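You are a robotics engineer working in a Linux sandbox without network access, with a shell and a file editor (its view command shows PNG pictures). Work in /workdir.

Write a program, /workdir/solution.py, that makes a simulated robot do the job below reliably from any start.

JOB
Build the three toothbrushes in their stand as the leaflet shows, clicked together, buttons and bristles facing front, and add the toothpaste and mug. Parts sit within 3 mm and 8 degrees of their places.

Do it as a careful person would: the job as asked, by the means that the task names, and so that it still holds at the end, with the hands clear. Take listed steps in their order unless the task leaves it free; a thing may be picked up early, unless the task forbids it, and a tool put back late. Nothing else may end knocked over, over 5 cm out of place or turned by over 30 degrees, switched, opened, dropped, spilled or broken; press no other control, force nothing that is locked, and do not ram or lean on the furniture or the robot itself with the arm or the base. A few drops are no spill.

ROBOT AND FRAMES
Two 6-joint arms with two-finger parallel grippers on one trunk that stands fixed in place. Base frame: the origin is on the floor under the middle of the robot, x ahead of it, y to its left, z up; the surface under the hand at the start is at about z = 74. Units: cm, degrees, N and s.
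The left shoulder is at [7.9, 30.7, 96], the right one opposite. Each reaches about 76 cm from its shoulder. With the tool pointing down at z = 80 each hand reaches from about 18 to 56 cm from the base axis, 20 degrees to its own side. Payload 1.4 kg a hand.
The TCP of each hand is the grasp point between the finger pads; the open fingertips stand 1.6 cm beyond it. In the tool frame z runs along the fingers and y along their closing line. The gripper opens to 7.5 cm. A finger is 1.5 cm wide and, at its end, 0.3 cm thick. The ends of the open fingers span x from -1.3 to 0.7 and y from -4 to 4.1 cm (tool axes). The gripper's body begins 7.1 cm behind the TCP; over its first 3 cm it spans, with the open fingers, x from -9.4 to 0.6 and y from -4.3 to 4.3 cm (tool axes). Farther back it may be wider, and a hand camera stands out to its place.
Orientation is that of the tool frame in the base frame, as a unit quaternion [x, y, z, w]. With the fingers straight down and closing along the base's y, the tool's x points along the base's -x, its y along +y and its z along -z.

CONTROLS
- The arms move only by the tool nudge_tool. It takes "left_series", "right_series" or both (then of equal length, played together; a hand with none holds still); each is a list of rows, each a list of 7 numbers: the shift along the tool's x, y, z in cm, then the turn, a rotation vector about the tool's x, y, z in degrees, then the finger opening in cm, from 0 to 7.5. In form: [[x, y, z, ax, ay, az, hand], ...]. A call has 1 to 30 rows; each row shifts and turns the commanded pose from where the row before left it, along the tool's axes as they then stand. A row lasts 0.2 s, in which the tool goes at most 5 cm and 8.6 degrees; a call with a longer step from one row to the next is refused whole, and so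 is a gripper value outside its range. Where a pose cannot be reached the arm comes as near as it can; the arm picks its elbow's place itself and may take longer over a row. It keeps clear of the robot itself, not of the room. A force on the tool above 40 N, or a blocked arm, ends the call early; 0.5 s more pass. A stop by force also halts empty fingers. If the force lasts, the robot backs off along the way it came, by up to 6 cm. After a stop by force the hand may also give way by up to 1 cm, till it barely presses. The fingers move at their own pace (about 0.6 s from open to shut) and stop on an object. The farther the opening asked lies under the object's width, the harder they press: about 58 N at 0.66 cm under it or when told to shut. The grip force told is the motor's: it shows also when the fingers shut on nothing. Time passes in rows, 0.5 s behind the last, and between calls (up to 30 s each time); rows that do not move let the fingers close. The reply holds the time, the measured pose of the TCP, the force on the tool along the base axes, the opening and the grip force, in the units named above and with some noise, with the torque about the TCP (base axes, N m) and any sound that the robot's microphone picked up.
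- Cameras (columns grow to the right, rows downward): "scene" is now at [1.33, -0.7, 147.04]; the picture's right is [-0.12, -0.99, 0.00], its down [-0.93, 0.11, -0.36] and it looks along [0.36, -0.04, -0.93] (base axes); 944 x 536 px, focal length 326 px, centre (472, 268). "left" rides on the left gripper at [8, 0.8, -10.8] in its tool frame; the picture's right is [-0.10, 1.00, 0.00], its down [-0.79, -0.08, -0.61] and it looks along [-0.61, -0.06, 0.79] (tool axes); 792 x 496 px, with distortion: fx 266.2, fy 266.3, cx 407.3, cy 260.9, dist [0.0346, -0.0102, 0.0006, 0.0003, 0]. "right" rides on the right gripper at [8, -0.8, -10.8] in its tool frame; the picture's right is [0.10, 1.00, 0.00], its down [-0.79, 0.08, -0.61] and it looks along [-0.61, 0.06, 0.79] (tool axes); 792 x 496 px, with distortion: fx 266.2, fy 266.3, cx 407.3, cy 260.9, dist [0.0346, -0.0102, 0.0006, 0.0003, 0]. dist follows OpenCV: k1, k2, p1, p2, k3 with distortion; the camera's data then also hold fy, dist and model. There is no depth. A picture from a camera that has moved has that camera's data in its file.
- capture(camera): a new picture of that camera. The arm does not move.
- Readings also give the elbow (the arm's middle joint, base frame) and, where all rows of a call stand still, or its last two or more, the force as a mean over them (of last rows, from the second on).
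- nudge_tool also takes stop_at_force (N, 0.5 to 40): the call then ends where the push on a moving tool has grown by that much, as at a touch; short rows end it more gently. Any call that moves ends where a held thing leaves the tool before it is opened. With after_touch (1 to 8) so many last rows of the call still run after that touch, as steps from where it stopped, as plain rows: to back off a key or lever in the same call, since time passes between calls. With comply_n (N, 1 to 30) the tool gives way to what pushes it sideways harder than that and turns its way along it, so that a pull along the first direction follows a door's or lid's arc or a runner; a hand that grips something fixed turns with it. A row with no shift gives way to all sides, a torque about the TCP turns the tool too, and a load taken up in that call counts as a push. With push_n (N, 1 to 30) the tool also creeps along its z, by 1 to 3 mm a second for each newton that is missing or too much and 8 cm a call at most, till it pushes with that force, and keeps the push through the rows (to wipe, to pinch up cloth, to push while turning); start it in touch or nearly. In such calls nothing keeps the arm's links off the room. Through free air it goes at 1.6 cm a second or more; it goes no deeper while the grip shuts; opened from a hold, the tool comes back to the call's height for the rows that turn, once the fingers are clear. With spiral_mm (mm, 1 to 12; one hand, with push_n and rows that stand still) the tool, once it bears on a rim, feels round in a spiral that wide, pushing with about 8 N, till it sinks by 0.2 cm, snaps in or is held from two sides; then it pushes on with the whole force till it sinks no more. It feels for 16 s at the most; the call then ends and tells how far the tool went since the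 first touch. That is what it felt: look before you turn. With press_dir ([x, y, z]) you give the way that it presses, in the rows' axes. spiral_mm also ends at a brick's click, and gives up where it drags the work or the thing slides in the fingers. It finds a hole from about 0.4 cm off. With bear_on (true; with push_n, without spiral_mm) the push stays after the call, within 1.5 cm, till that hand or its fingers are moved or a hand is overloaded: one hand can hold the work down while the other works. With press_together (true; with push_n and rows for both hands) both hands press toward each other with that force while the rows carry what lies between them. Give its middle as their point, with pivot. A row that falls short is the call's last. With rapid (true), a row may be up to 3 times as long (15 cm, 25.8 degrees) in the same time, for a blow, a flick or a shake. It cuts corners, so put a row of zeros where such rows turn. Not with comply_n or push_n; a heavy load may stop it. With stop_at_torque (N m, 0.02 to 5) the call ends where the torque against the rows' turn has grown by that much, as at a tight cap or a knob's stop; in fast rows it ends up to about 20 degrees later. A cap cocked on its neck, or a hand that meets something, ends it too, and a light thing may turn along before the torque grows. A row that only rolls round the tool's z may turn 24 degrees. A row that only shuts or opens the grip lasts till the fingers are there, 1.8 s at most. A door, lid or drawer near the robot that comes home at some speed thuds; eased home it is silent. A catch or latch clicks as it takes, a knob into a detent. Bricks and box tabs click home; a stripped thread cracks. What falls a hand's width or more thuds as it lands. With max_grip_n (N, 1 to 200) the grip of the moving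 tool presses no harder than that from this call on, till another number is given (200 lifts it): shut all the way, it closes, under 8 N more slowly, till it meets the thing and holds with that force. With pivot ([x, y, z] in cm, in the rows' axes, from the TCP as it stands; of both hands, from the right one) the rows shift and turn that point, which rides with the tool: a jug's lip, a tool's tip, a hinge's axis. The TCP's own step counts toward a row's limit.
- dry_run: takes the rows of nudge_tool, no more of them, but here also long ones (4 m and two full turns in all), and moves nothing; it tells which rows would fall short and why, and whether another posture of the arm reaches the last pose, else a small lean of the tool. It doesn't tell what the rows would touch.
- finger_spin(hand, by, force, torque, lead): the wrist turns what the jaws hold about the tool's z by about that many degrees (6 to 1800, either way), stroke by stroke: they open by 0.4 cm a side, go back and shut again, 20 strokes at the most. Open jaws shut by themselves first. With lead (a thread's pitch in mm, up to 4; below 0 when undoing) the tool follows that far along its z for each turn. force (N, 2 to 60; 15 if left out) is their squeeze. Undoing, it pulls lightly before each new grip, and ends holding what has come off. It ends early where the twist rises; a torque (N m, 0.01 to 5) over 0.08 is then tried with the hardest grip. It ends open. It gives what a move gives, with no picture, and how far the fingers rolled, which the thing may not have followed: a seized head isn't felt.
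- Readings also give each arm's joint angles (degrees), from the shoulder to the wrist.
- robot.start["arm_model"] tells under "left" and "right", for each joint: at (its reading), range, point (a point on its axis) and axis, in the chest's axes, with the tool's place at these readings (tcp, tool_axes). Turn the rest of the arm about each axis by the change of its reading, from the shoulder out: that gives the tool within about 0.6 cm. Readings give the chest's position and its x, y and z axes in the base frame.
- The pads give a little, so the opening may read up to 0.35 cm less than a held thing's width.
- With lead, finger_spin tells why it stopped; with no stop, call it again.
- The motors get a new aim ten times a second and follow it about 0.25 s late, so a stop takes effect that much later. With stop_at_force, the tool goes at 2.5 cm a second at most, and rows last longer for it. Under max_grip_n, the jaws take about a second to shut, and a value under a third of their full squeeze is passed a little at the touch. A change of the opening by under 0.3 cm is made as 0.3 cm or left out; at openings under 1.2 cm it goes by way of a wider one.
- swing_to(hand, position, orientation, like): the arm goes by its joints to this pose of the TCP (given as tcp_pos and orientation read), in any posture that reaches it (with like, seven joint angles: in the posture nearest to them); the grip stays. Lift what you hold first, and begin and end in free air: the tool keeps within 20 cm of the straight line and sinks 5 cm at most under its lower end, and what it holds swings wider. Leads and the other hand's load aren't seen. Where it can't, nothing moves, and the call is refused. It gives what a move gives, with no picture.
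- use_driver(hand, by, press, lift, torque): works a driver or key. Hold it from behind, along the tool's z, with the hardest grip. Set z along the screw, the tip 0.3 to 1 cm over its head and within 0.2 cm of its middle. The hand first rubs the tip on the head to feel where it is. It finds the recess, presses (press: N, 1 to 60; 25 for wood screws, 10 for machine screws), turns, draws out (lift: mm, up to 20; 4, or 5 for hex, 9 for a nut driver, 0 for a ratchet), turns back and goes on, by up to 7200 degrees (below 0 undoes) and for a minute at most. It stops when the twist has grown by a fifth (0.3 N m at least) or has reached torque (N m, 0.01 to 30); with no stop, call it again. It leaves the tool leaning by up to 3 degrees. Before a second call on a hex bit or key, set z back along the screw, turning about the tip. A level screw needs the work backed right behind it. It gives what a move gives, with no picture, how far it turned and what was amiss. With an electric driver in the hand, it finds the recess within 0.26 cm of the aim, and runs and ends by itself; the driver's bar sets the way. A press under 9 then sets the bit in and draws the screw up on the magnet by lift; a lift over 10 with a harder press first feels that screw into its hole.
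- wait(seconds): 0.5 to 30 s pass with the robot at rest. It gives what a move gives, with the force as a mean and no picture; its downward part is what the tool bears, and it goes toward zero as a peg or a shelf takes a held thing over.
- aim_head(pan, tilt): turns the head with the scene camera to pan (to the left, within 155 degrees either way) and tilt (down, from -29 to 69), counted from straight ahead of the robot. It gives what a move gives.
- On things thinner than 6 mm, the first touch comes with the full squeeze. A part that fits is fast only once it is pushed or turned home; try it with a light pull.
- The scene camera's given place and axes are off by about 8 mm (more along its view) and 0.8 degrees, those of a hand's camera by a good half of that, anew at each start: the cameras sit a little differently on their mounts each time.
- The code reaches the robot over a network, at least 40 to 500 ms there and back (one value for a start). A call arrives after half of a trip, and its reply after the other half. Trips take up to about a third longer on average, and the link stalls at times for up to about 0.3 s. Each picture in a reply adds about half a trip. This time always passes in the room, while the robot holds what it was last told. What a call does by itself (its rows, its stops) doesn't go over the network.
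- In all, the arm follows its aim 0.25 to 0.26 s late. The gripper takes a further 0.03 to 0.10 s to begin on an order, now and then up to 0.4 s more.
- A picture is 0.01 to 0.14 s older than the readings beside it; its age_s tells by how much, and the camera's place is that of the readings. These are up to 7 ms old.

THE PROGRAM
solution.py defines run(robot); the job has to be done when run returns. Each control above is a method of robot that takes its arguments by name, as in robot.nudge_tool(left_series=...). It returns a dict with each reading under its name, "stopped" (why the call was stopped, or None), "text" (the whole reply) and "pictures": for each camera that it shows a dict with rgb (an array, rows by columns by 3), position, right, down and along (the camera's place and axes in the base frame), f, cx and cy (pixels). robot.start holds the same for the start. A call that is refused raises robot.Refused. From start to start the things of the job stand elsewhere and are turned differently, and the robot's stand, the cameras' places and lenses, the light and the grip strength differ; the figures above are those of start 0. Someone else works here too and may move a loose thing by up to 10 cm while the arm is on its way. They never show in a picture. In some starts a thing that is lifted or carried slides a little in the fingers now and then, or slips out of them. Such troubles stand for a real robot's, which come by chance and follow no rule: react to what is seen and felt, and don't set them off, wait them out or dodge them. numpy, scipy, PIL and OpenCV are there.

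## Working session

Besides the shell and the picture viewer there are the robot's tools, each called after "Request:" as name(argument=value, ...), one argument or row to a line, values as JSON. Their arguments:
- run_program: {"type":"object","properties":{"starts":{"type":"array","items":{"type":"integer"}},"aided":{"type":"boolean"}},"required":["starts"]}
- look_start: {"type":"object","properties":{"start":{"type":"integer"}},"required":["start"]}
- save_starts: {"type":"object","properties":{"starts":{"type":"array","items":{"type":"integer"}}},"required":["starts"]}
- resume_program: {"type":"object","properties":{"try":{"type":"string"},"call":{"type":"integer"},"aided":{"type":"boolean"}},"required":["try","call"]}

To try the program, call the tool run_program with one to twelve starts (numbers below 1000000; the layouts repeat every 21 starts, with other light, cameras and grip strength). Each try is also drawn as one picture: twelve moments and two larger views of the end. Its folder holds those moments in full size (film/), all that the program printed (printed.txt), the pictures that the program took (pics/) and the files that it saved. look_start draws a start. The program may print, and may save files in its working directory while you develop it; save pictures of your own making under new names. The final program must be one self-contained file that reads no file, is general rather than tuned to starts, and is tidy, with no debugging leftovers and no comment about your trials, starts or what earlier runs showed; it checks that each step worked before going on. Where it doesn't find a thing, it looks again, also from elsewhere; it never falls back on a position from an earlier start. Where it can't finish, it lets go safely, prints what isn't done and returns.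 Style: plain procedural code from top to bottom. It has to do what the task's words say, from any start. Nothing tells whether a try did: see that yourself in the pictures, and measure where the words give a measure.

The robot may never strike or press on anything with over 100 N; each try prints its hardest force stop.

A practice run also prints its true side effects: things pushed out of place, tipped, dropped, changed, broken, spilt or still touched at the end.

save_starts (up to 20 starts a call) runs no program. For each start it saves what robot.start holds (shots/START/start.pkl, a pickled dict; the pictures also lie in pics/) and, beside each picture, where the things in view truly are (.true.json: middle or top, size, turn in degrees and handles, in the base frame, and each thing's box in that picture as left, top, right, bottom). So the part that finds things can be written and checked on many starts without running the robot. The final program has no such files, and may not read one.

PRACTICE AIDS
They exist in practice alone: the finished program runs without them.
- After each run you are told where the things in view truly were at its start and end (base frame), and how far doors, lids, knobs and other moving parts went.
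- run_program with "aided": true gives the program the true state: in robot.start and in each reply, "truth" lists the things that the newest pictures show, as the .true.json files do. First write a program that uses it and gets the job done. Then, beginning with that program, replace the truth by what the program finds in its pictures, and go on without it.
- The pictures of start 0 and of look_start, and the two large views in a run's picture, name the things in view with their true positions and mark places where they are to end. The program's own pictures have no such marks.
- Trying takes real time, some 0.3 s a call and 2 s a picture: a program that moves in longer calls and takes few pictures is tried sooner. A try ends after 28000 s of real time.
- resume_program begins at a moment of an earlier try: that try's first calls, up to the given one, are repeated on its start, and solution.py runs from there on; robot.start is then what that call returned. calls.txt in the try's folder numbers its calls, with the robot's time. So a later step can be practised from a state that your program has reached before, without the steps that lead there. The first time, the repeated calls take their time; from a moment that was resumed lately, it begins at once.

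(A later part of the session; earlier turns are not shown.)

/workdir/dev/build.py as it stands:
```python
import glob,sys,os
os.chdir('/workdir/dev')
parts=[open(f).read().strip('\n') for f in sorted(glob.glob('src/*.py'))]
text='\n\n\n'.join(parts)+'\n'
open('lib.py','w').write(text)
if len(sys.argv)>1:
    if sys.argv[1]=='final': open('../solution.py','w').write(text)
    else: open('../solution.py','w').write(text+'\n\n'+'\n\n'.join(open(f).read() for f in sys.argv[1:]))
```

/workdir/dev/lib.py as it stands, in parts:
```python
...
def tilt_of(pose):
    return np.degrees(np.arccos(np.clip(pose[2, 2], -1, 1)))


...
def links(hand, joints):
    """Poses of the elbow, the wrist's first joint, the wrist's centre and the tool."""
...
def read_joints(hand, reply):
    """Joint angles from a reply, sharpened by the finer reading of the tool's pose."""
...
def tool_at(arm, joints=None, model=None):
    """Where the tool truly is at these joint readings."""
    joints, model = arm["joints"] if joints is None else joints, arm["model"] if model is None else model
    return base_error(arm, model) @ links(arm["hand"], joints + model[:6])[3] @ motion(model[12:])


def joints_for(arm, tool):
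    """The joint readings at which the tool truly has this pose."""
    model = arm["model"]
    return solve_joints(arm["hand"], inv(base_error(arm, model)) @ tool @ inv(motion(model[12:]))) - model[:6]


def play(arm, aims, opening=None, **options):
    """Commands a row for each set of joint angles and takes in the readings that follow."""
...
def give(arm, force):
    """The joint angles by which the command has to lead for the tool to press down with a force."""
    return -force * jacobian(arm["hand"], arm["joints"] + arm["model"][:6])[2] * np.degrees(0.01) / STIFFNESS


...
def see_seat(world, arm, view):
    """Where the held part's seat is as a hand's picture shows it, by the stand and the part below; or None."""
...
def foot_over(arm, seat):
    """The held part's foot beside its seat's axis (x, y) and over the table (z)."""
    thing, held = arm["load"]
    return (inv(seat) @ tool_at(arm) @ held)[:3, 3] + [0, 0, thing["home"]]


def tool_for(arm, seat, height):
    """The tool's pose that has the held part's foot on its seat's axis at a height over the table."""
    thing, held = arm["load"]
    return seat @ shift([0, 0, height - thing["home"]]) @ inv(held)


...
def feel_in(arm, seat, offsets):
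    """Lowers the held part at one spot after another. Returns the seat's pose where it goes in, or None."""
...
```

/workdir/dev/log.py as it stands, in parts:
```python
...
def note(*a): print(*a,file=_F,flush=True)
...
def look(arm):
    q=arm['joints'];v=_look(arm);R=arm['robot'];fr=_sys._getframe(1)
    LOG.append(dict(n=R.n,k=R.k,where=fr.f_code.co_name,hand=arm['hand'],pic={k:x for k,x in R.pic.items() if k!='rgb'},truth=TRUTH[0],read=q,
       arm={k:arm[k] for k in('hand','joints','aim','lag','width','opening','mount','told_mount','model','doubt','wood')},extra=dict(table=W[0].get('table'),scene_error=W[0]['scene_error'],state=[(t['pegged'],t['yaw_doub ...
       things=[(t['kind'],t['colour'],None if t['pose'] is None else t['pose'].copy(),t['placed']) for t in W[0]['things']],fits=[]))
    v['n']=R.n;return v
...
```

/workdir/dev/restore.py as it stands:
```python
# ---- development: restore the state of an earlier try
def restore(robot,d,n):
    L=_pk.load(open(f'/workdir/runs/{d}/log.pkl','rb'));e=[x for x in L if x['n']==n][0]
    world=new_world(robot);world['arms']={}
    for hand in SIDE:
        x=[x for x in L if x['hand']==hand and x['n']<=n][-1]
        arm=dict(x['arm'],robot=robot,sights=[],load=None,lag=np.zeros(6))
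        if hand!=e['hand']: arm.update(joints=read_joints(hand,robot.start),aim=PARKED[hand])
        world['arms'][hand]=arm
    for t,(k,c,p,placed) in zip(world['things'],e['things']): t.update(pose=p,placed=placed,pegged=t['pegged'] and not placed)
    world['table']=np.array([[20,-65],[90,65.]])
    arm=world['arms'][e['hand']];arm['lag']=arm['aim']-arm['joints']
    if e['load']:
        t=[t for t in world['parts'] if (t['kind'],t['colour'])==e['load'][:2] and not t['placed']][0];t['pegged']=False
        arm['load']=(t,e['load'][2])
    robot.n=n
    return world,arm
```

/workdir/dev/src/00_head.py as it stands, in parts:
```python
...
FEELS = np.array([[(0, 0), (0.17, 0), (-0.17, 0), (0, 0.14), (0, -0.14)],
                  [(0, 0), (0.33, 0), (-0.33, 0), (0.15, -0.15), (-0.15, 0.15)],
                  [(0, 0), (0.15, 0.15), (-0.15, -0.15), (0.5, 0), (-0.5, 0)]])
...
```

```bash
cd /workdir/dev; python3 - <<'E'
s=open('restore.py').read()
s=s.replace("arm=dict(x['arm'],robot=robot,sights=[],load=None,lag=np.zeros(6))","arm=dict(dict(lag=np.zeros(6)),**x['arm'],robot=robot,sights=[],load=None)")
s=s.replace("arm=world['arms'][e['hand']];arm['lag']=arm['aim']-arm['joints']","""arm=world['arms'][e['hand']]
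    if 'extra' in e:
        world.update(table=e['extra']['table'],scene_error=e['extra']['scene_error'])
        for t,(p,y) in zip(world['things'],e['extra']['state']): t.update(pegged=p,yaw_doubt=y)""")
open('restore.py','w').write(s)
E
cat > x4.py <<'E'
CASE=('017_start47',91);FINAL=False
def _run(robot):
    world,arm=restore(robot,*CASE);thing=arm['load'][0]
    r=robot.r.dry_run(right_series=[[0,0,0,0,0,0,0]]);note(r['text'],list(r))
    r=robot.r.dry_run(right_series=[[0,0,60,0,0,0,0]]);note(r['text'])
    v=look(arm);seat=see_seat(world,arm,v)
    found=feel_in(arm,seat,FEELS[0]);start=arm['aim']
    def tell(tag,r):
        T=tool_at(arm);note(tag,'F',r['right_wrist_force'],'foot',foot_over(arm,seat),'tilt',round(tilt_of(T@arm['load'][1]),1),'lead',(links('right',arm['aim'])[3]-links('right',arm['joints'])[3])[:3,3])
    home=joints_for(arm,tool_for(arm,found,thing['home']))+arm['lag'];last=0
    for f in (0,5,10,15,18,21,24,27,30,33,36,39):
        r=play(arm,[home+give(arm,x) for x in np.linspace(last,f,4)[1:]]);last=f;tell(f,r)
        if r['stopped']: break
    r=play(arm,[arm['aim']]*3);tell('rest',r)
    for p in (15,30):
        r=play(arm,[arm['aim']]*25,push_n=p,press_dir=(inv(tool_at(arm))[:3,:3]@[0,0,-1]).tolist(),bear_on=True);tell('push',r);note(r['text'][-700:])
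        r=robot.wait(seconds=1);arm['joints']=read_joints('right',r);tell('wait',r)
        look(arm);note([(k['name'][:5],k['centre'],k['foot_top_z'][0],k['tilt'],k['yaw']) for k in TRUTH[0] or [] if k['name'] in ('motor unit','toothbrush stand')])
E
python3 build.py log.py hooks.py restore.py x4.py
```

```text
(no output)
```

Request:
resume_program(
  try="017_start47",
  call=91,
  aided=true,
)

```text
start 47: the program ran to its end; ended at 268 s after 17 calls; force stops 0; side effects: tooth teal motor is still touched; tooth teal grip is still touched; tooth cell0 is still touched; picture: runs/018_start47/film.png
truly, at the start (base frame, cm): toothbrush stand middle [49.5, 0.7, 75.4], turned -88.0 degrees; battery sleeve middle [60.0, -1.1, 76.4], turned -179.0 degrees; toothbrush battery middle [30.5, -10.9, 76.5], turned 177.0 degrees; battery sleeve middle [36.1, 27.2, 76.4], turned 102.0 degrees; toothbrush battery middle [41.9, 8.4, 76.5], turned 19.0 degrees; battery sleeve middle [41.5, 12.9, 76.4], turned 28.0 degrees; toothbrush battery middle [52.8, 36.1, 76.5], turned 44.0 degrees; toothpaste tube middle [70.9, 22.1, 80.3], turned -45.0 degrees; tooth mug middle [43.7, 27.0, 78.2], turned 41.0 degrees; motor unit middle [56.3, -38.4, 80.0], turned -103.0 degrees; brush head middle [47.8, -43.1, 78.5], turned -103.0 degrees; motor unit middle [54.8, -44.7, 80.0], turned -103.0 degrees; brush head middle [50.7, -30.4, 78.5], turned -103.0 degrees; motor unit middle [57.8, -32.1, 80.0], turned -103.0 degrees; brush head middle [49.3, -36.8, 78.5], turned -103.0 degrees; peg board middle [52.9, -37.6, 75.3], turned -103.0 degrees
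truly, at the end (base frame, cm): toothbrush stand middle [49.4, 0.7, 75.4], turned -87.0 degrees; battery sleeve middle [49.2, 14.3, 77.3], turned -159.0 degrees; toothbrush battery middle [49.2, 14.4, 77.8], turned -134.0 degrees; battery sleeve middle [36.1, 27.2, 76.4], turned 102.0 degrees; toothbrush battery middle [41.9, 8.4, 76.5], turned 19.0 degrees; battery sleeve middle [42.7, 11.5, 76.4], turned 31.0 degrees; toothbrush battery middle [52.8, 36.1, 76.5], turned 44.0 degrees; toothpaste tube middle [70.9, 22.1, 80.3], turned -45.0 degrees; tooth mug middle [43.7, 27.0, 78.2], turned 41.0 degrees; motor unit middle [55.4, 15.5, 76.9], turned -98.0 degrees; brush head middle [47.6, -43.1, 78.5], turned -103.0 degrees; motor unit middle [54.6, -44.8, 80.0], turned -103.0 degrees; brush head middle [50.6, -30.4, 78.5], turned -103.0 degrees; motor unit middle [57.6, -32.1, 80.0], turned -103.0 degrees; brush head middle [49.1, -36.8, 78.5], turned -103.0 degrees; cell block middle [36.0, 12.0, 74.9], turned -90.0 degrees
```

```bash
cd /workdir/runs; cut -c1-420 018*/notes.txt
```

```text
every row is in reach ['stopped', 'text', 'every row is in reach', 'truth', 'pictures']
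right hand would fall short: row 1 (row 1: the arm is stretched; short by 52.6 cm and 0.0 degrees; no clear posture reaches the last pose from here)
  seat 1.00 0.89 stand [ 0.06 -0.04  0.04] base [0.01 0.02] foot [ 0.11 -0.19  0.58]
  SINK 94 1.5 aim [ 0.01  0.02 -0.33] from [-0.06 -0.06  1.04] end [-0.08 -0.05 -0.75] 
0 F [-3.0, -4.5, -0.6] foot [-0.04 -0.05  4.83] tilt 0.9 lead [0.28 0.05 0.18]
5 F [2.5, 3.4, 4.5] foot [-0.13 -0.25  4.68] tilt 0.5 lead [-1.12 -1.39 -3.6 ]
10 F [-0.2, -2.6, 8.0] foot [-0.09 -0.43  4.32] tilt 0.9 lead [-2.75 -2.97 -6.88]
15 F [0.7, 1.6, 16.0] foot [-0.03 -0.49  4.07] tilt 0.8 lead [-4.52 -4.61 -9.96]
   # 99 TEXT ['stopped in row 3 (right hand): the arm was blocked; the commanded pose is now the measured one'] stopped in row 3 (right hand): the arm was blocked; the commanded pose is now the measured one
18 F [-0.5, -1.1, -0.5] foot [-0.21  0.29  5.01] tilt 1.4 lead [0. 0. 0.]
rest F [-0.9, -0.6, 1.2] foot [-0.16  0.08  4.84] tilt 0.9 lead [0.15 0.04 0.17]
push F [-6.0, -5.2, 13.5] foot [-0.24  0.5   4.43] tilt 3.7 lead [ 0.04 -0.26  0.63]
p_force: 0.0
left_joint angles: [-60.4, 0.6, 0.0, 94.3, 79.7, 90.2, -0.4]
left_elbow: [7.08, 32.0, 122.39]
right_tcp_pos: [48.54, 15.95, 85.78]
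right_orientation: [0.006, 0.886, 0.04, 0.462]
right_wrist_force: [-6.0, -5.2, 13.5]
right_mean force: [-6.03, -4.77, 10.9]
right_still pressing with: 15
right_torque: [-0.38, 0.39, -0.03]
right_grip_width: 2.35
right_grip_force: 51.0
right_joint angles: [54.9, 60.0, 0.0, 55.1, 22.4, 129.2, 39.8]
right_elbow: [20.3, -9.68, 109.19]
right joints allow a turn about the tool's z of: [70.0, -160.0]
chest position: [-0.01, -0.01, 96.01]
chest axes: [[1.0, 0.0, 0.0004], [0.0, 1.0, 0.0002], [-0.0004, -0.0002, 1.0]]
head pan, tilt: [0.1, 54.9]
stops so far: 1
wait F [-6.7, -4.6, 13.3] foot [-0.26  0.55  4.42] tilt 4.1 lead [ 0.04 -0.29  0.64]
[('tooth', [49.5, 0.7, 75.4], 74.0, 0, -88.0), ('motor', [49.6, 14.6, 84.1], 78.8, 3, -89.0), ('motor', [54.6, -44.8, 80.0], 74.8, 0, -103.0), ('motor', [57.6, -32.1, 80.0], 74.8, 0, -103.0)]
push F [4.1, -3.7, 8.3] foot [-1.86  6.22 -1.94] tilt 12.6 lead [-4.78 -1.41  6.98]
3.16
left_grip_force: 0.0
left_joint angles: [-60.4, 0.6, 0.0, 94.3, 79.7, 90.2, -0.4]
left_elbow: [7.08, 32.0, 122.39]
right_tcp_pos: [53.36, 17.1, 79.43]
right_orientation: [0.08, 0.848, 0.076, 0.519]
right_wrist_force: [4.1, -3.7, 8.3]
right_mean force: [-7.65, -8.44, 17.79]
right_still pressing with: 30
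right_torque: [-0.11, 0.08, 0.03]
right_grip_width: 2.32
right_grip_force: 50.8
right_joint angles: [52.8, 73.6, 0.0, 49.1, 5.3, 133.1, 41.7]
right_elbow: [22.49, -8.19, 103.51]
right joints allow a turn about the tool's z of: [70.0, -60.0]
chest position: [0.02, -0.0, 96.01]
chest axes: [[1.0, 0.0, 0.0], [0.0, 1.0, 0.0001], [0.0, -0.0001, 1.0]]
head pan, tilt: [0.1, 54.9]
stops so far: 1
wait F [2.4, -7.1, 12.7] foot [-2.24  6.28 -2.12] tilt 12.3 lead [-4.85 -1.81  7.15]
[('tooth', [49.4, 0.7, 75.4], 74.0, 0, -87.0), ('motor', [55.4, 15.5, 76.9], 73.1, 117, -98.0), ('motor', [54.6, -44.8, 80.0], 74.8, 0, -103.0), ('motor', [57.6, -32.1, 80.0], 74.8, 0, -103.0)]
real 195 cpu 1
```

```bash
cd /workdir/dev; ls; wc -l src/*.py; cat src/00_head.py src/10_geometry.py src/20_shapes.py
```

```text
__pycache__
a.png
b.png
ba.py
baf.py
build.py
cal.py
dump.py
dv.py
e1.py
e2.py
e3.py
e4.py
ex.py
fits.pkl
hooks.py
k.py
kin.py
lg.py
lib.py
log.py
m.py
mont.py
mont0.png
mont18.png
mont9.png
o1.txt
o2.txt
p
p6
restore.py
shape.pkl
src
t1.py
t10.py
t11.py
t12.py
t13.py
t14.py
t15.py
t16.py
t17.py
t18.py
t19.py
t2.py
t20.py
t20b.py
t21.py
t22.py
t23.py
t24.py
t25.py
t26.py
t27.py
t28.py
t29.py
t3.py
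t30.py
t31.py
t32.py
t33.py
t34.py
t35.py
t36.py
t4.py
t5.py
t6.py
t7.py
t8.py
t9.py
v.py
x1.py
x10.pkl
x2.py
x3.py
x4.py
   64 src/00_head.py
  125 src/10_geometry.py
   86 src/20_shapes.py
  215 src/30_vision.py
  102 src/40_arm.py
  195 src/50_scene.py
   63 src/60_plan.py
  105 src/61_legs.py
  116 src/70_sight.py
   78 src/75_survey.py
  242 src/80_work.py
   38 src/90_run.py
 1429 total
"""Builds three toothbrushes in their stand and adds the toothpaste and the mug.

Units are cm, degrees and N. Poses are 4 x 4 matrices; a thing's own frame has its origin in
the middle of its foot, z up along its axis and its front toward -y.
"""
import cv2
import numpy as np
from numpy.linalg import inv, norm
from scipy.optimize import least_squares
from scipy.spatial import ConvexHull
from scipy.spatial.transform import Rotation

TABLE, TRUNK_RADIUS = 74.0, 11.0

# The arms.
SIDE = {"left": 1, "right": -1}
ARM_BASE = {"left": np.array([6.0, 30, 96]), "right": np.array([6.0, -30, 96])}
UPPER_ARM, FOREARM, WRIST_LINK = 26.4, np.array([24.5, 0, 6]), 7.4
WRIST_CENTRE = np.array([-4.4, 0, -16.63])
FINGERS_DOWN = np.diag([-1.0, 1, -1, 1])
JOINT_RANGE = np.array([[-110, -60, 22, -88, -88, -118], [110, 118, 165, 88, 88, 118]])
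STIFFNESS = np.radians([75, 75, 75, 10, 10, 10])
FRICTION = np.array([0.15, 0.35, -0.3, 0.2, 0.2, 0.2])
MODEL_SPREAD = np.repeat([3.5, 3.5, 1.0, 1.0, 0.5, 0.5], 3)
PARKED = {"left": np.array([60.0, 0, 95, 80, 0, 0]), "right": np.array([-60.0, 0, 95, 80, 0, 0])}

# Colours: direction from grey in the plane of log(red / green) and log(blue / green), how far
# the direction may stray, and the least distance from grey.
HUES = {"teal": (183, 17, 0.35), "blue": (155, 15, 0.22), "purple": (59, 28, 0.3),
        "green": (228, 24, 0.3), "yellow": (277, 10, 0.55), "orange": (300, 12, 0.78)}
WOOD_TINT = np.array([0.29, -0.31])
EDGE_BLUR = 0.3

# The stand and what goes into it.
BRUSH_HOLES = {"teal": (-13.5, 0.4), "purple": (-7.2, 0.4), "orange": (-0.9, 0.4)}
TUBE_HOLE, MUG_HOLE = (5.4, 0.4), (12.5, 0.0)
STAND_TOP, HOLE_FLOOR, BOARD_TOP = 2.8, 0.8, 0.77
PEG_ROWS = {"motor": 3.5, "head": -3.5}
TURN_PERIOD = {"motor": 360, "head": 360, "tube": 180}

# Each thing as a rounded box: half its length and width without the rounding, its height, the rounding.
SIZES = {"stand": (17, 4.25, 2.8, 0), "board": (9.35, 5.92, 0.8, 0), "block": (7.5, 2, 1.8, 0),
         "sleeve": (0, 0, 4.8, 1.2), "battery": (0, 0, 4.9, 0.7), "motor": (0, 0, 10.4, 1.25),
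         "head": (0, 0.3, 7.5, 0.7), "mug": (0, 0, 8.5, 2.8), "tube": (0.7, 0, 12.6, 1.6),
         "leaflet": (21.5, 0.2, 30, 0)}
LEAFLET_LEAN = 24

# For each part: the height of the grip over its foot, its width there and the grip's force; then
# the height of its foot over the table where it is clear of its seat, where it meets the seat's
# rim, where the hand lets go and where it is home.
HANDLING = ("grip", "width", "force", "hover", "rim", "release", "home")
PARTS = {"sleeve": (3.7, 2.4, 200, 3.6, 2.8, 1.2, 0.8),
         "battery": (4.1, 1.4, 200, 6.35, 5.56, 3.6, 1.2),
         "motor": (5.4, 2.45, 200, 6.7, 5.56, 4.8, 4.8),
         "head": (3.15, 1.2, 200, 16.0, 15.2, 13.25, 13.25),
         "mug": (7.0, 5.6, 15, 3.6, 2.8, 0.7, 0.8),
         "tube": (11.0, 1.3, 8, 3.6, 2.8, 0.7, 0.8)}
FEELS = np.array([[(0, 0), (0.17, 0), (-0.17, 0), (0, 0.14), (0, -0.14)],
                  [(0, 0), (0.33, 0), (-0.33, 0), (0.15, -0.15), (-0.15, 0.15)],
                  [(0, 0), (0.15, 0.15), (-0.15, -0.15), (0.5, 0), (-0.5, 0)]])
GOES_ON = {"battery": "sleeve", "motor": "sleeve", "head": "motor"}
STEPS = (["sleeve"], ["battery"], ["motor"], ["head"], ["mug", "tube"])
PITCHES = np.array([0, 10, 20, 30, 37, 44, 50, 54, 58, 62])
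RELAY_COST = 5
# ---------------------------------------------------------------- poses

def spin(axis, degrees):
    """Turns about the x, y or z axis (0, 1, 2) as 4 x 4 matrices."""
    angle = np.radians(degrees)
    i, j = (axis + 1) % 3, (axis + 2) % 3
    pose = np.zeros(np.shape(angle) + (4, 4)) + np.eye(4)
    pose[..., i, i] = pose[..., j, j] = np.cos(angle)
    pose[..., j, i] = np.sin(angle)
    pose[..., i, j] = -np.sin(angle)
    return pose


def shift(offset):
    offset = np.asarray(offset, float)
    pose = np.zeros(offset.shape[:-1] + (4, 4)) + np.eye(4)
    pose[..., :3, 3] = offset
    return pose


def motion(step):
    """The pose of a shift (cm) followed by a rotation vector (degrees)."""
    pose = shift(step[:3])
    pose[:3, :3] = cv2.Rodrigues(np.radians(np.asarray(step[3:], float)))[0]
    return pose


def step_between(start, end):
    """The shift and rotation vector, in the axes of start, that lead to end."""
    pose = inv(start) @ end
    return np.concatenate([pose[..., :3, 3], Rotation.from_matrix(pose[..., :3, :3]).as_rotvec(degrees=True)], -1)


def carry(pose, points):
    return np.asarray(points) @ np.swapaxes(pose[..., :3, :3], -1, -2) + pose[..., None, :3, 3]


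def upright(place, yaw=0.0):
    return shift(place) @ spin(2, yaw)


def lifted(pose, height):
    return shift([0, 0, height]) @ pose


def yaw_of(pose):
    return np.degrees(np.arctan2(pose[1, 0], pose[0, 0]))


def tilt_of(pose):
    return np.degrees(np.arccos(np.clip(pose[2, 2], -1, 1)))


def wrap(degrees, period=360):
    return (degrees + period / 2) % period - period / 2


def unit(vectors):
    return vectors / (norm(vectors, axis=-1, keepdims=True) + 1e-12)


def slopes(function, at, size=1e-3):
    """A function's value and its Jacobian."""
    value = function(at)
    return value, np.stack([function(at + size * e) - value for e in np.eye(len(at))], -1) / size


# ---------------------------------------------------------------- the arms' geometry

def links(hand, joints):
    """Poses of the elbow, the wrist's first joint, the wrist's centre and the tool."""
    q = np.moveaxis(np.asarray(joints, float), -1, 0)
    elbow = shift(ARM_BASE[hand]) @ spin(2, q[0]) @ shift([2, 0, 0]) @ spin(1, q[1]) @ shift([0, 0, UPPER_ARM])
    knuckle = elbow @ spin(1, q[2] - 90) @ shift(FOREARM)
    wrist = knuckle @ spin(1, q[3] - 90) @ shift([0, 0, -WRIST_LINK]) @ spin(0, q[4]) @ spin(2, q[5])
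    return elbow, knuckle, wrist, wrist @ FINGERS_DOWN @ shift(-WRIST_CENTRE)


def solve_joints(hand, tool):
    """The joint angles of tool poses; the elbow is straight where the arm is too short."""
    wrist = carry(tool, [WRIST_CENTRE])[..., 0, :] - ARM_BASE[hand]
    heading = np.degrees(np.arctan2(wrist[..., 1], wrist[..., 0]))
    local = spin(2, -heading) @ tool @ FINGERS_DOWN
    lean = np.arctan2(-local[..., 0, 2], local[..., 2, 2])
    sway = -np.degrees(np.arcsin(np.clip(local[..., 1, 2], -1, 1)))
    rolled = spin(0, -sway) @ spin(1, np.degrees(lean)) @ local
    out = np.hypot(wrist[..., 0], wrist[..., 1]) - 2 - WRIST_LINK * np.sin(lean)
    up = wrist[..., 2] + WRIST_LINK * np.cos(lean)
    fore = norm(FOREARM)
    cosine = (out ** 2 + up ** 2 - UPPER_ARM ** 2 - fore ** 2) / (2 * UPPER_ARM * fore)
    bend = np.arccos(np.clip(cosine, -1, 1))
    shoulder = np.degrees(np.arctan2(out, up) - np.arctan2(fore * np.sin(bend), UPPER_ARM + fore * np.cos(bend)))
    elbow = np.degrees(bend + np.arctan2(FOREARM[2], FOREARM[0]))
    return np.stack([heading, shoulder, elbow, 180 - np.degrees(lean) - shoulder - elbow, sway,
                     np.degrees(np.arctan2(rolled[..., 1, 0], rolled[..., 0, 0]))], -1)


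def joint_room(joints):
    """Degrees left to the nearest joint limit."""
    return np.minimum(joints - JOINT_RANGE[0], JOINT_RANGE[1] - joints).min(-1)


def hand_pose(place, yaw, pitch):
    """The tool at a place, heading along yaw, its fingers raised by pitch from straight down."""
    return shift(place) @ spin(2, yaw) @ spin(1, -np.asarray(pitch)) @ FINGERS_DOWN


def jacobian(hand, joints):
    """Shift (cm) and turn (degrees) of the tool along the base axes for a degree of each joint."""
    tool = links(hand, joints)[3]
    moved = links(hand, joints + 1e-3 * np.eye(6))[3]
    turns = Rotation.from_matrix(moved[:, :3, :3] @ tool[:3, :3].T).as_rotvec(degrees=True)
    return np.c_[moved[:, :3, 3] - tool[:3, 3], turns].T / 1e-3


def read_joints(hand, reply):
    """Joint angles from a reply, sharpened by the finer reading of the tool's pose."""
    told, side = reply[hand + "_joint angles"], SIDE[hand]
    joints = np.array([-side * told[0], told[1], told[3], told[4], side * (told[5] - 90), side * told[6]])
    tool = links(hand, joints)[3]
    turn = Rotation.from_quat(reply[hand + "_orientation"]) * Rotation.from_matrix(tool[:3, :3].T)
    miss = np.r_[reply[hand + "_tcp_pos"] - tool[:3, 3], turn.as_rotvec(degrees=True)]
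    weights = np.repeat([6.0, 0.9], 3)
    rows = jacobian(hand, joints) * weights[:, None]
    return joints + np.linalg.solve(rows.T @ rows + np.eye(6), rows.T @ (miss * weights))
# ---------------------------------------------------------------- shapes, as sets of convex solids

def solid(points, colour, traced=True):
    """The convex hull of points. The outline of a traced solid is looked for in pictures."""
    points = np.asarray(points, float)
    hull = ConvexHull(points)
    faces = hull.equations
    edges, sides = [], []
    for face, (corners, others) in enumerate(zip(hull.simplices, hull.neighbors)):
        for k, other in enumerate(others):
            if other > face and faces[face, :3] @ faces[other, :3] < 1 - 1e-9:
                edges.append(points[np.delete(corners, k)])
                sides.append(faces[[face, other]])
    middle = (points.min(0) + points.max(0)) / 2
    return dict(colour=colour, traced=traced, points=points[hull.vertices], planes=np.unique(faces.round(7), axis=0),
                edges=np.array(edges), sides=np.array(sides), middle=middle, size=norm(points - middle, axis=1).max())


def lathe(profile, centre=(0, 0)):
    """Rings of points around a vertical axis, one for each (height, radius)."""
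    angles = np.linspace(0, 2 * np.pi, 40, endpoint=False)
    return np.concatenate([np.c_[centre[0] + radius * np.cos(angles), centre[1] + radius * np.sin(angles),
                                 np.full(40, height)] for height, radius in profile])


def box(xs, ys, zs):
    return np.array([(x, y, z) for x in xs for y in ys for z in zs])


def hole(centre, radius, height):
    return solid(lathe([(height - 0.01, radius), (height + 0.01, radius)], centre), "shade")


def stand_shape():
    xs, ys = (-17, 17), (-4.25, 4.25)
    shape = [solid(box(xs, ys, (0, STAND_TOP - 0.02)), None, False),
             solid(box(xs, ys, (STAND_TOP - 0.02, STAND_TOP)), "white"),
             hole(TUBE_HOLE, 1.66, STAND_TOP), hole(MUG_HOLE, 2.86, STAND_TOP)]
    for colour, (x, y) in BRUSH_HOLES.items():
        shape.append(hole((x, y), 1.26, STAND_TOP))
        shape.append(solid(box((x - 1.4, x + 1.4), (-4.27, -2.19), (STAND_TOP - 0.01, STAND_TOP + 0.02)), colour))
        shape.append(solid(box((x - 1.4, x + 1.4), (-4.27, -4.2), (0.5, STAND_TOP)), colour, False))
    return shape


def part_shape(kind, colour):
    if kind == "sleeve":
        return [solid(lathe([(0, 1.03), (0.17, 1.195), (4, 1.195)]), colour),
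                solid(lathe([(4, 0.97), (4.76, 0.97)]), "white"), hole((0, 0), 0.745, 4.76)]
    if kind == "battery":
        return [solid(lathe([(0, 0.645), (0.05, 0.695), (3.85, 0.695)]), colour),
                solid(lathe([(3.85, 0.695), (4.86, 0.695)]), "white")]
    if kind == "motor":
        return [solid(lathe([(0, 1.24), (2.55, 1.256), (5.55, 1.21), (8.42, 0.873)]), colour),
                solid(lathe([(8.42, 0.232), (10.33, 0.232), (10.41, 0.15)]), "steel"),
                solid(box((-0.39, 0.39), (-1.32, -1.1), (3.32, 4.98)), "white")]
    if kind == "head":
        disc = carry(shift([0, 0, 6.78]) @ spin(0, 90), lathe([(-0.32, 0.635), (1.085, 0.635)]))
        return [solid(lathe([(0, 0.686), (2.05, 0.608), (3.65, 0.442)]), colour),
                solid(lathe([(3.65, 0.442), (6.25, 0.293)]), colour), solid(disc, "white")]
    if kind == "tube":
        sections = ((2.58, 1.52, 1.52), (6.15, 1.81, 1.35), (8.65, 2.09, 0.85), (11.15, 2.37, 0.34), (12.65, 2.4, 0.06))
        rings = [lathe([(height, 1)]) * [x, y, 1] for height, x, y in sections]
        return [*(solid(np.r_[low, high], colour) for low, high in zip(rings, rings[1:])),
                solid(lathe([(0, 1.43), (0.17, 1.6), (2.5, 1.6), (2.58, 1.53)]), "white")]
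    if kind == "mug":
        return [solid(lathe([(0, 2.55), (0.25, 2.8), (8.49, 2.8)]), colour)]
    x, y, height, _ = SIZES[kind]
    return [solid(box((-x, x), (-y, y), (0, height)), colour)]


def hand_shape(opening):
    """The fingers and the gripper's body in the tool frame."""
    shape = [solid(box((-9.4, 0.6), (-4.8, 4.8), (-12, -7.1)), "black", False)]
    joint = [(0.53, 0, -0.6), (0.53, 0.56, -0.6), (-2.5, 0, -0.6), (-2.5, 0.36, -0.6)]
    tip = np.r_[box((0.35, -0.79), (0, 0.31), (1.6,)), joint]
    root = np.r_[joint, [(0.7, 2.4, -4), (0.7, 2.7, -7.1), (0.7, 0.2, -7.1), (-9.4, 0.2, -7.1), (-9.4, 1.5, -7.1)]]
    for side in (1, -1):
        shape.append(solid((tip + [0, opening / 2, 0]) * [1, side, 1], "black"))
        shape.append(solid((root + [0, opening / 2, 0]) * [1, side, 1], "black", False))
    return shape


def shadow_shape(opening):
    """The gap between the fingers, where a held part is too dark to make out."""
    return [solid(np.concatenate([piece["points"] for piece in hand_shape(opening)[1:]]), None, False)]
```

```bash
cd /workdir/dev; cat src/30_vision.py src/40_arm.py
```

```text
# ---------------------------------------------------------------- pictures

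def camera_pose(picture):
    pose = shift(picture["position"])
    left, _, right = np.linalg.svd(np.array([picture["right"], picture["down"], picture["along"]]).T)
    pose[:3, :3] = left @ right
    return pose


def make_view(picture, pose):
    return dict(rgb=picture["rgb"].astype(np.float32), pose=pose,
                focal=np.array([picture["f"], picture.get("fy", picture["f"])]),
                centre=np.array([picture["cx"], picture["cy"]]) - 0.5, lens=picture.get("dist", np.zeros(5)))


def project(view, points):
    local = (points - view["pose"][:3, 3]) @ view["pose"][:3, :3]
    flat = local[..., :2] / np.maximum(local[..., 2:], 1e-3)
    square = np.minimum((flat ** 2).sum(-1, keepdims=True), 3.6)
    k1, k2, p1, p2, _ = view["lens"]
    skew = 2 * flat[..., :1] * flat[..., 1:] * [p1, p2] + (square + 2 * flat ** 2) * [p2, p1]
    return view["centre"] + view["focal"] * (flat * (1 + k1 * square + k2 * square ** 2) + skew)


def point_at(view, pixel, height):
    """Where the ray through a pixel meets a level plane."""
    flat = np.zeros(2)
    for _ in range(8):
        flat += (pixel - project(view, carry(view["pose"], [[*flat, 1]]))[0]) / view["focal"]
    ray = view["pose"][:3, :3] @ [*flat, 1]
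    return view["pose"][:3, 3] + ray * (height - view["pose"][2, 3]) / min(ray[2], -1e-6)


def in_picture(view, pixels, border=5):
    return ((pixels > border) & (pixels < np.array(view["rgb"].shape[1::-1]) - border)).all(-1)


def sample(image, pixels):
    return cv2.remap(image, pixels.astype(np.float32), None, cv2.INTER_LINEAR, borderMode=cv2.BORDER_REPLICATE)


def table_grid(xs, ys, pitch, height=TABLE):
    x, y = np.meshgrid(np.arange(*xs, pitch), np.arange(*ys, pitch))
    return np.stack([x, y, np.full(x.shape, height)], -1)


def wood_colour(view):
    """The colour of the table, which tells how this camera and this light tint things."""
    pixels = project(view, table_grid((28, 62), (-35, 45), 1.0))
    colours = sample(view["rgb"], pixels)[in_picture(view, pixels)] + 4
    red, blue = np.log(colours[:, [0, 2]] / colours[:, [1]]).T
    return np.median(colours[(red > 0.2) & (red < 0.55) & (blue < -0.2) & (blue > -0.7)], axis=0)


def ramp(value, low, high):
    return np.clip((value - low) / (high - low), 0, 1)


def likeness(rgb, colour, wood):
    """From 0 to 1, how well picture values fit a named colour."""
    level = np.log((rgb + 4) / wood)
    red = level[..., 0] - level[..., 1] + WOOD_TINT[0]
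    blue = level[..., 2] - level[..., 1] + WOOD_TINT[1]
    strength, light = np.hypot(red, blue), level[..., 1]
    if colour in HUES:
        hue, stray, least = HUES[colour]
        off = abs(wrap(np.degrees(np.arctan2(blue, red)) - hue))
        least = least * (1 - 0.55 * ramp(rgb.max(-1), 215, 255))
        return ramp(off, stray * 1.3, stray * 0.7) * ramp(strength, least * 0.8, least * 1.25) * ramp(light, -1.6, -1.1)
    plain = ramp(strength, 0.36, 0.2)
    if colour == "white":
        return plain * ramp(light, -0.3, 0.7)
    if colour == "grey":
        return ramp(np.hypot(red + 0.06, blue - 0.06), 0.22, 0.1) * ramp(light, -0.8, -0.4) * ramp(light, 0.9, 0.6)
    if colour == "steel":
        return plain * ramp(light, 0.8, 0.3)
    if colour == "black":
        return ramp(strength, 0.4, 0.22) * ramp(light, 0.5, -0.1)
    if colour == "wood":
        return ramp(np.hypot(red - WOOD_TINT[0], (blue - WOOD_TINT[1]) / 2), 0.17, 0.11)
    return ramp(light, 1.15, -0.35) * 1.5


# ---------------------------------------------------------------- fitting shapes to pictures

def hidden(eye, points, blockers):
    """Which points lie behind or in one of the blockers, a list of (pose, shape)."""
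    covered = np.zeros(len(points), bool)
    for pose, shape in blockers:
        start = carry(inv(pose), [eye])[0]
        rays = carry(inv(pose), points) - start
        lengths = norm(rays, axis=1)
        rays = rays / lengths[:, None]
        for piece in shape:
            near = np.flatnonzero(~covered & (norm(np.cross(rays, piece["middle"] - start), axis=1) < piece["size"]))
            if len(near):
                rate = rays[near] @ piece["planes"][:, :3].T + 1e-12
                depth = -(piece["planes"] @ [*start, 1]) / rate
                enter, leave = np.where(rate < 0, depth, 0).max(1), np.where(rate > 0, depth, np.inf).min(1)
                covered[near] = (enter < leave - 1e-4) & (enter < lengths[near] - 0.06)
    return covered


def outline(view, shape, pose, blockers=(), spacing=2.5):
    """Points on the visible outlines of a shape, in its own frame, with their outward directions.

    Their weights let the short ends of a part count beside its long sides.
    """
    eye = carry(inv(pose), [view["pose"][:3, 3]])[0]
    points, outward, colours = [], [], []
    for piece in shape:
        facing = piece["sides"] @ [*eye, 1] > 0
        edges = piece["edges"][facing[:, 0] != facing[:, 1]]
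        if not piece["traced"] or not len(edges):
            continue
        ends = unit(edges - eye)
        marks = np.r_[0, np.cumsum(norm(ends[:, 1] - ends[:, 0], axis=1))]
        count = int(np.clip(marks[-1] * view["focal"][0] / spacing, 8, 140))
        number_of, share = np.divmod(np.interp((np.arange(count) + 0.5) * marks[-1] / count, marks,
                                               np.arange(len(marks))), 1)
        start, end = edges[number_of.astype(int)].transpose(1, 0, 2)
        across = unit(np.cross(start - eye, end - eye))
        points.append(start + share[:, None] * (end - start))
        outward.append(across * np.sign(across @ (eye - piece["middle"]))[:, None])
        colours += [piece["colour"]] * count
    points, outward = np.concatenate(points), np.concatenate(outward)
    placed = carry(pose, points)
    pixels = project(view, placed)
    normals = unit(project(view, carry(pose, points + 0.01 * outward)) - pixels)
    seen = in_picture(view, pixels) & ~hidden(view["pose"][:3, 3], placed, [(pose, shape)])
    margin = 2 * outward * norm(points - eye, axis=1, keepdims=True) / view["focal"][0]
    for side in (1, -1):
        seen[seen] = ~hidden(view["pose"][:3, 3], carry(pose, (points + side * margin)[seen]), blockers)
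    colours, beyond = np.array(colours), eye + 3 * (points + margin - eye)
    for colour in set(colours):
        chosen = seen & (colours == colour)
        alike = [piece for piece in shape if piece["colour"] == colour]
        seen[chosen] = ~hidden(eye, beyond[chosen], [(np.eye(4), alike)])
    weights = (np.maximum(normals[seen] @ normals[seen].T, 0) ** 6).sum(1) ** -0.6
    return dict(points=points[seen], pixels=pixels[seen], normals=normals[seen], colours=colours[seen],
                weights=weights / weights.sum())


def sweep(view, line, reach, stride=1, gap=1.5):
    """The shift in pixels that best lays an outline on the picture, and how well it then fits."""
    steps = np.arange(-reach, reach + 1, stride)
    corner = np.floor(line["pixels"].min(0) - reach - gap - 2).astype(int)
    width, height = np.ceil(line["pixels"].max(0) + reach + gap + 3).astype(int) - corner
    patch = sample(view["rgb"], np.stack(np.meshgrid(np.arange(width), np.arange(height)), -1) + corner)
    charts = {colour: likeness(patch, colour, view["wood"]) for colour in set(line["colours"])}
    total = np.zeros((len(steps), len(steps)))
    for pixel, normal, colour, weight in zip(line["pixels"] - corner, line["normals"], line["colours"], line["weights"]):
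        inner, outer = (charts[colour][y - reach:y + reach + 1:stride, x - reach:x + reach + 1:stride]
                        for x, y in np.round([pixel - gap * normal, pixel + gap * normal]).astype(int))
        total += weight * np.maximum(inner - outer, -0.15)
    row, column = np.unravel_index(total.argmax(), total.shape)
    return steps[[column, row]], total.max()


def find_edges(view, line, reach):
    """For each outline point, how far out along its normal its colour ends, and how clearly."""
    steps = np.arange(-reach - 3, reach + 3.01, 0.5)
    grid = line["pixels"][:, None] + steps[:, None] * line["normals"][:, None]
    along = line["normals"][:, None, ::-1] * [0.7, -0.7]
    rgb = sum(sample(view["rgb"], grid + k * along) for k in (-1, 0, 1)) / 3
    member = np.zeros(rgb.shape[:2])
    for colour in set(line["colours"]):
        chosen = line["colours"] == colour
        member[chosen] = likeness(rgb[chosen], colour, view["wood"])
    level = np.log(rgb + 12)
    sharp = ramp(norm(level[:, 4:-8] - level[:, 8:-4], axis=-1), 0.05, 0.3)
    fall = sharp * (0.3 + 0.7 * np.maximum(member[:, 3:-9] - member[:, 9:-3], -0.1))
    best = (fall * np.exp(-0.5 * (steps[6:-6] / (reach + 1)) ** 2)).argmax(1)
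    rows = np.arange(len(best))[:, None]
    window = ((rgb[rows, best[:, None] + np.arange(13)] + 4) / 255) ** 2.2
    contrast = window[:, :3].mean(1) - window[:, -3:].mean(1)
    slope = np.einsum("nsc,nc->ns", window[:, :-2] - window[:, 2:], contrast)
    slope = np.maximum(slope - 0.25 * slope.max(1, keepdims=True), 0) + 1e-12
    offsets = steps[6 + best] + slope @ np.arange(-2.5, 2.6, 0.5) / slope.sum(1)
    return offsets, fall[rows[:, 0], best]


def fit(view, shape, pose, spread, search=0.0, blockers=(), frame=None):
    """Moves a shape until its outline lies on the picture's edges.

    spread gives how far it may shift and turn along the axes of frame (its own, if None);
    search is how far off (cm) it may be at first. Returns the pose, the share of the outline
    that was found, the number of points found and how firmly they fix the pose.
    """
    frame = pose if frame is None else frame
    rider, step, prior = inv(frame) @ pose, np.zeros(7), np.r_[spread, EDGE_BLUR] ** -2
    scale = view["focal"][0] / norm(carry(pose, [shape[0]["middle"]])[0] - view["pose"][:3, 3])
    wide = int(np.clip(search * scale, 0, 70))
    reaches = [reach for reach in (14, 9, 6) if reach < 0.2 * wide * shape[0]["size"] ** 0.4] + [4, 3, 2, 1.5]
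    for reach in ([0] if wide > 2 else []) + reaches:
        line = outline(view, shape, frame @ motion(step[:6]) @ rider, blockers)
        if len(line["points"]) < 8:
            return dict(pose=pose, share=0.0, count=0)
        if reach:
            offsets, clear = find_edges(view, line, reach)
        else:
            offsets = line["normals"] @ sweep(view, line, wide, 1 + wide // 25, 1.5 + wide / 25)[0]
            clear = np.ones(len(offsets))
        edges = line["pixels"] + offsets[:, None] * line["normals"]
        trust = ramp(clear, 0.1, 0.35) * line["weights"] * min(len(offsets), 25) / 0.3 ** 2
        for _ in range(4):
            misses, rows = slopes(lambda s: s[6] + ((project(view, carry(frame @ motion(s[:6]) @ rider, line["points"]))
                                                     - edges) * line["normals"]).sum(1), step)
            weights = trust / (1 + (misses / (reach / 3 if reach else 99)) ** 2)
            firm = rows.T @ (rows * weights[:, None])
            step = step - np.linalg.solve(firm + np.diag(prior), rows.T @ (weights * misses) + prior * step)
    found = (abs(misses) < 0.9) & (clear > 0.15)
    firm = firm[:6, :6] - np.outer(firm[6, :6], firm[6, :6]) / (firm[6, 6] + prior[6])
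    return dict(pose=frame @ motion(step[:6]) @ rider, share=line["weights"] @ found, count=found.sum(), firm=firm,
                line=line, found=found, blur=step[6])
# ---------------------------------------------------------------- driving an arm

def new_arm(robot, hand):
    """An arm's state. Its model holds the errors of its six joints, its base and its tool."""
    joints = read_joints(hand, robot.start)
    mount = inv(links(hand, joints)[3]) @ camera_pose(robot.start["pictures"][hand])
    return dict(robot=robot, hand=hand, joints=joints, aim=joints, lag=np.zeros(6), opening=7.5, width=7.5,
                load=None, told_mount=mount, mount=mount, wood=None, sights=[], model=np.zeros(18),
                doubt=np.diag(MODEL_SPREAD ** 2))


def base_error(arm, model):
    return shift(ARM_BASE[arm["hand"]]) @ motion(model[6:12]) @ shift(-ARM_BASE[arm["hand"]])


def tool_at(arm, joints=None, model=None):
    """Where the tool truly is at these joint readings."""
    joints, model = arm["joints"] if joints is None else joints, arm["model"] if model is None else model
    return base_error(arm, model) @ links(arm["hand"], joints + model[:6])[3] @ motion(model[12:])


def joints_for(arm, tool):
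    """The joint readings at which the tool truly has this pose."""
    model = arm["model"]
    return solve_joints(arm["hand"], inv(base_error(arm, model)) @ tool @ inv(motion(model[12:]))) - model[:6]


def play(arm, aims, opening=None, **options):
    """Commands a row for each set of joint angles and takes in the readings that follow."""
    hand = arm["hand"]
    arm["opening"] = arm["opening"] if opening is None else float(opening)
    poses = links(hand, [arm["aim"], *aims])[3]
    rows = [[*step_between(start, end).tolist(), arm["opening"]] for start, end in zip(poses, poses[1:])]
    text = ""
    for first in range(0, len(rows), 30):
        reply = arm["robot"].nudge_tool(**{hand + "_series": rows[first:first + 30]}, **options)
        text += reply["text"]
        if reply["stopped"]:
            break
    joints = read_joints(hand, reply)
    arm.update(joints=joints, aim=joints if reply["stopped"] else aims[-1], width=reply[hand + "_grip_width"])
    return dict(reply, text=text)


def fill_in(hand, corners, stride):
    """Joint angles along straight lines through the corners, starting and stopping gently."""
    fine = np.concatenate([np.linspace(start, end, 20, endpoint=False) for start, end in zip(corners, corners[1:])]
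                          + [[corners[-1]]])
    poses = links(hand, fine)[3]
    turns = Rotation.from_matrix(np.swapaxes(poses[:-1, :3, :3], 1, 2) @ poses[1:, :3, :3]).magnitude()
    lengths = np.maximum(norm(np.diff(poses[:, :3, 3], axis=0), axis=1), np.degrees(turns) / 1.7)
    marks = np.r_[0, np.cumsum(lengths + 1e-9)]
    count = int(marks[-1] / stride) + 4
    paces = np.minimum(np.minimum(np.arange(count) + 0.7, np.arange(count)[::-1] + 0.5), 2.5)
    stops = marks[-1] * np.cumsum(paces) / paces.sum()
    return np.stack([np.interp(stops, marks, column) for column in fine.T], -1)


def glide(arm, corners, stride=4.0, opening=None, settle=False):
    """Moves through joint readings.

    Settling shakes the joints' friction out at the end, and so shows how far they lag behind the command.
    """
    aims = fill_in(arm["hand"], np.array([arm["aim"], *(np.array(corners) + arm["lag"])]), stride)
    far = abs(corners[-1] - arm["joints"]).max() > 12
    if settle:
        aims = np.r_[aims, aims[-1] + tremor(np.linspace(3, 0, 9))]
    reply = play(arm, aims, opening)
    if settle and not reply["stopped"]:
        arm["lag"] = arm["lag"] + (1 if far else 0.5) * (arm["aim"] - arm["joints"] - arm["lag"])
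    return reply


def tremor(sizes):
    """Joint steps to and fro, in multiples of the joints' friction."""
    return np.outer(sizes * (-1) ** np.arange(len(sizes)), FRICTION)


def set_fingers(arm, opening, force=200):
    return play(arm, [arm["aim"]] * 3, opening, max_grip_n=force)


def slide(arm, tools, stride=2.0, settle=True):
    """Moves the tool along straight lines through some poses."""
    poses = [start @ motion(share * step_between(start, end))
             for start, end in zip([tool_at(arm), *tools], tools) for share in (0, 0.25, 0.5, 0.75, 1)]
    return glide(arm, joints_for(arm, np.array(poses)), stride, None, settle)


def give(arm, force):
    """The joint angles by which the command has to lead for the tool to press down with a force."""
    return -force * jacobian(arm["hand"], arm["joints"] + arm["model"][:6])[2] * np.degrees(0.01) / STIFFNESS


def sink(arm, tool, force=0.0):
    """Lowers the tool to a pose near by and then presses down lightly, trembling so that nothing sticks."""
    drop = tool_at(arm)[2, 3] - tool[2, 3]
    heights = np.r_[np.linspace(drop, 0, 4 + int(abs(drop) / 0.3)), np.zeros(9)]
    forces = force * ramp(np.arange(len(heights))[::-1], 9, 6)
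    aims = joints_for(arm, shift(np.outer(heights, [0, 0, 1])) @ tool) + arm["lag"] + np.outer(forces, give(arm, 1))
    sizes = np.r_[np.full(len(heights) - 9, 1.5), 2, 3, 3.5, 3.5, 3.5, 3.5, 2.5, 1.3, 0]
    return play(arm, aims + tremor(sizes))
```

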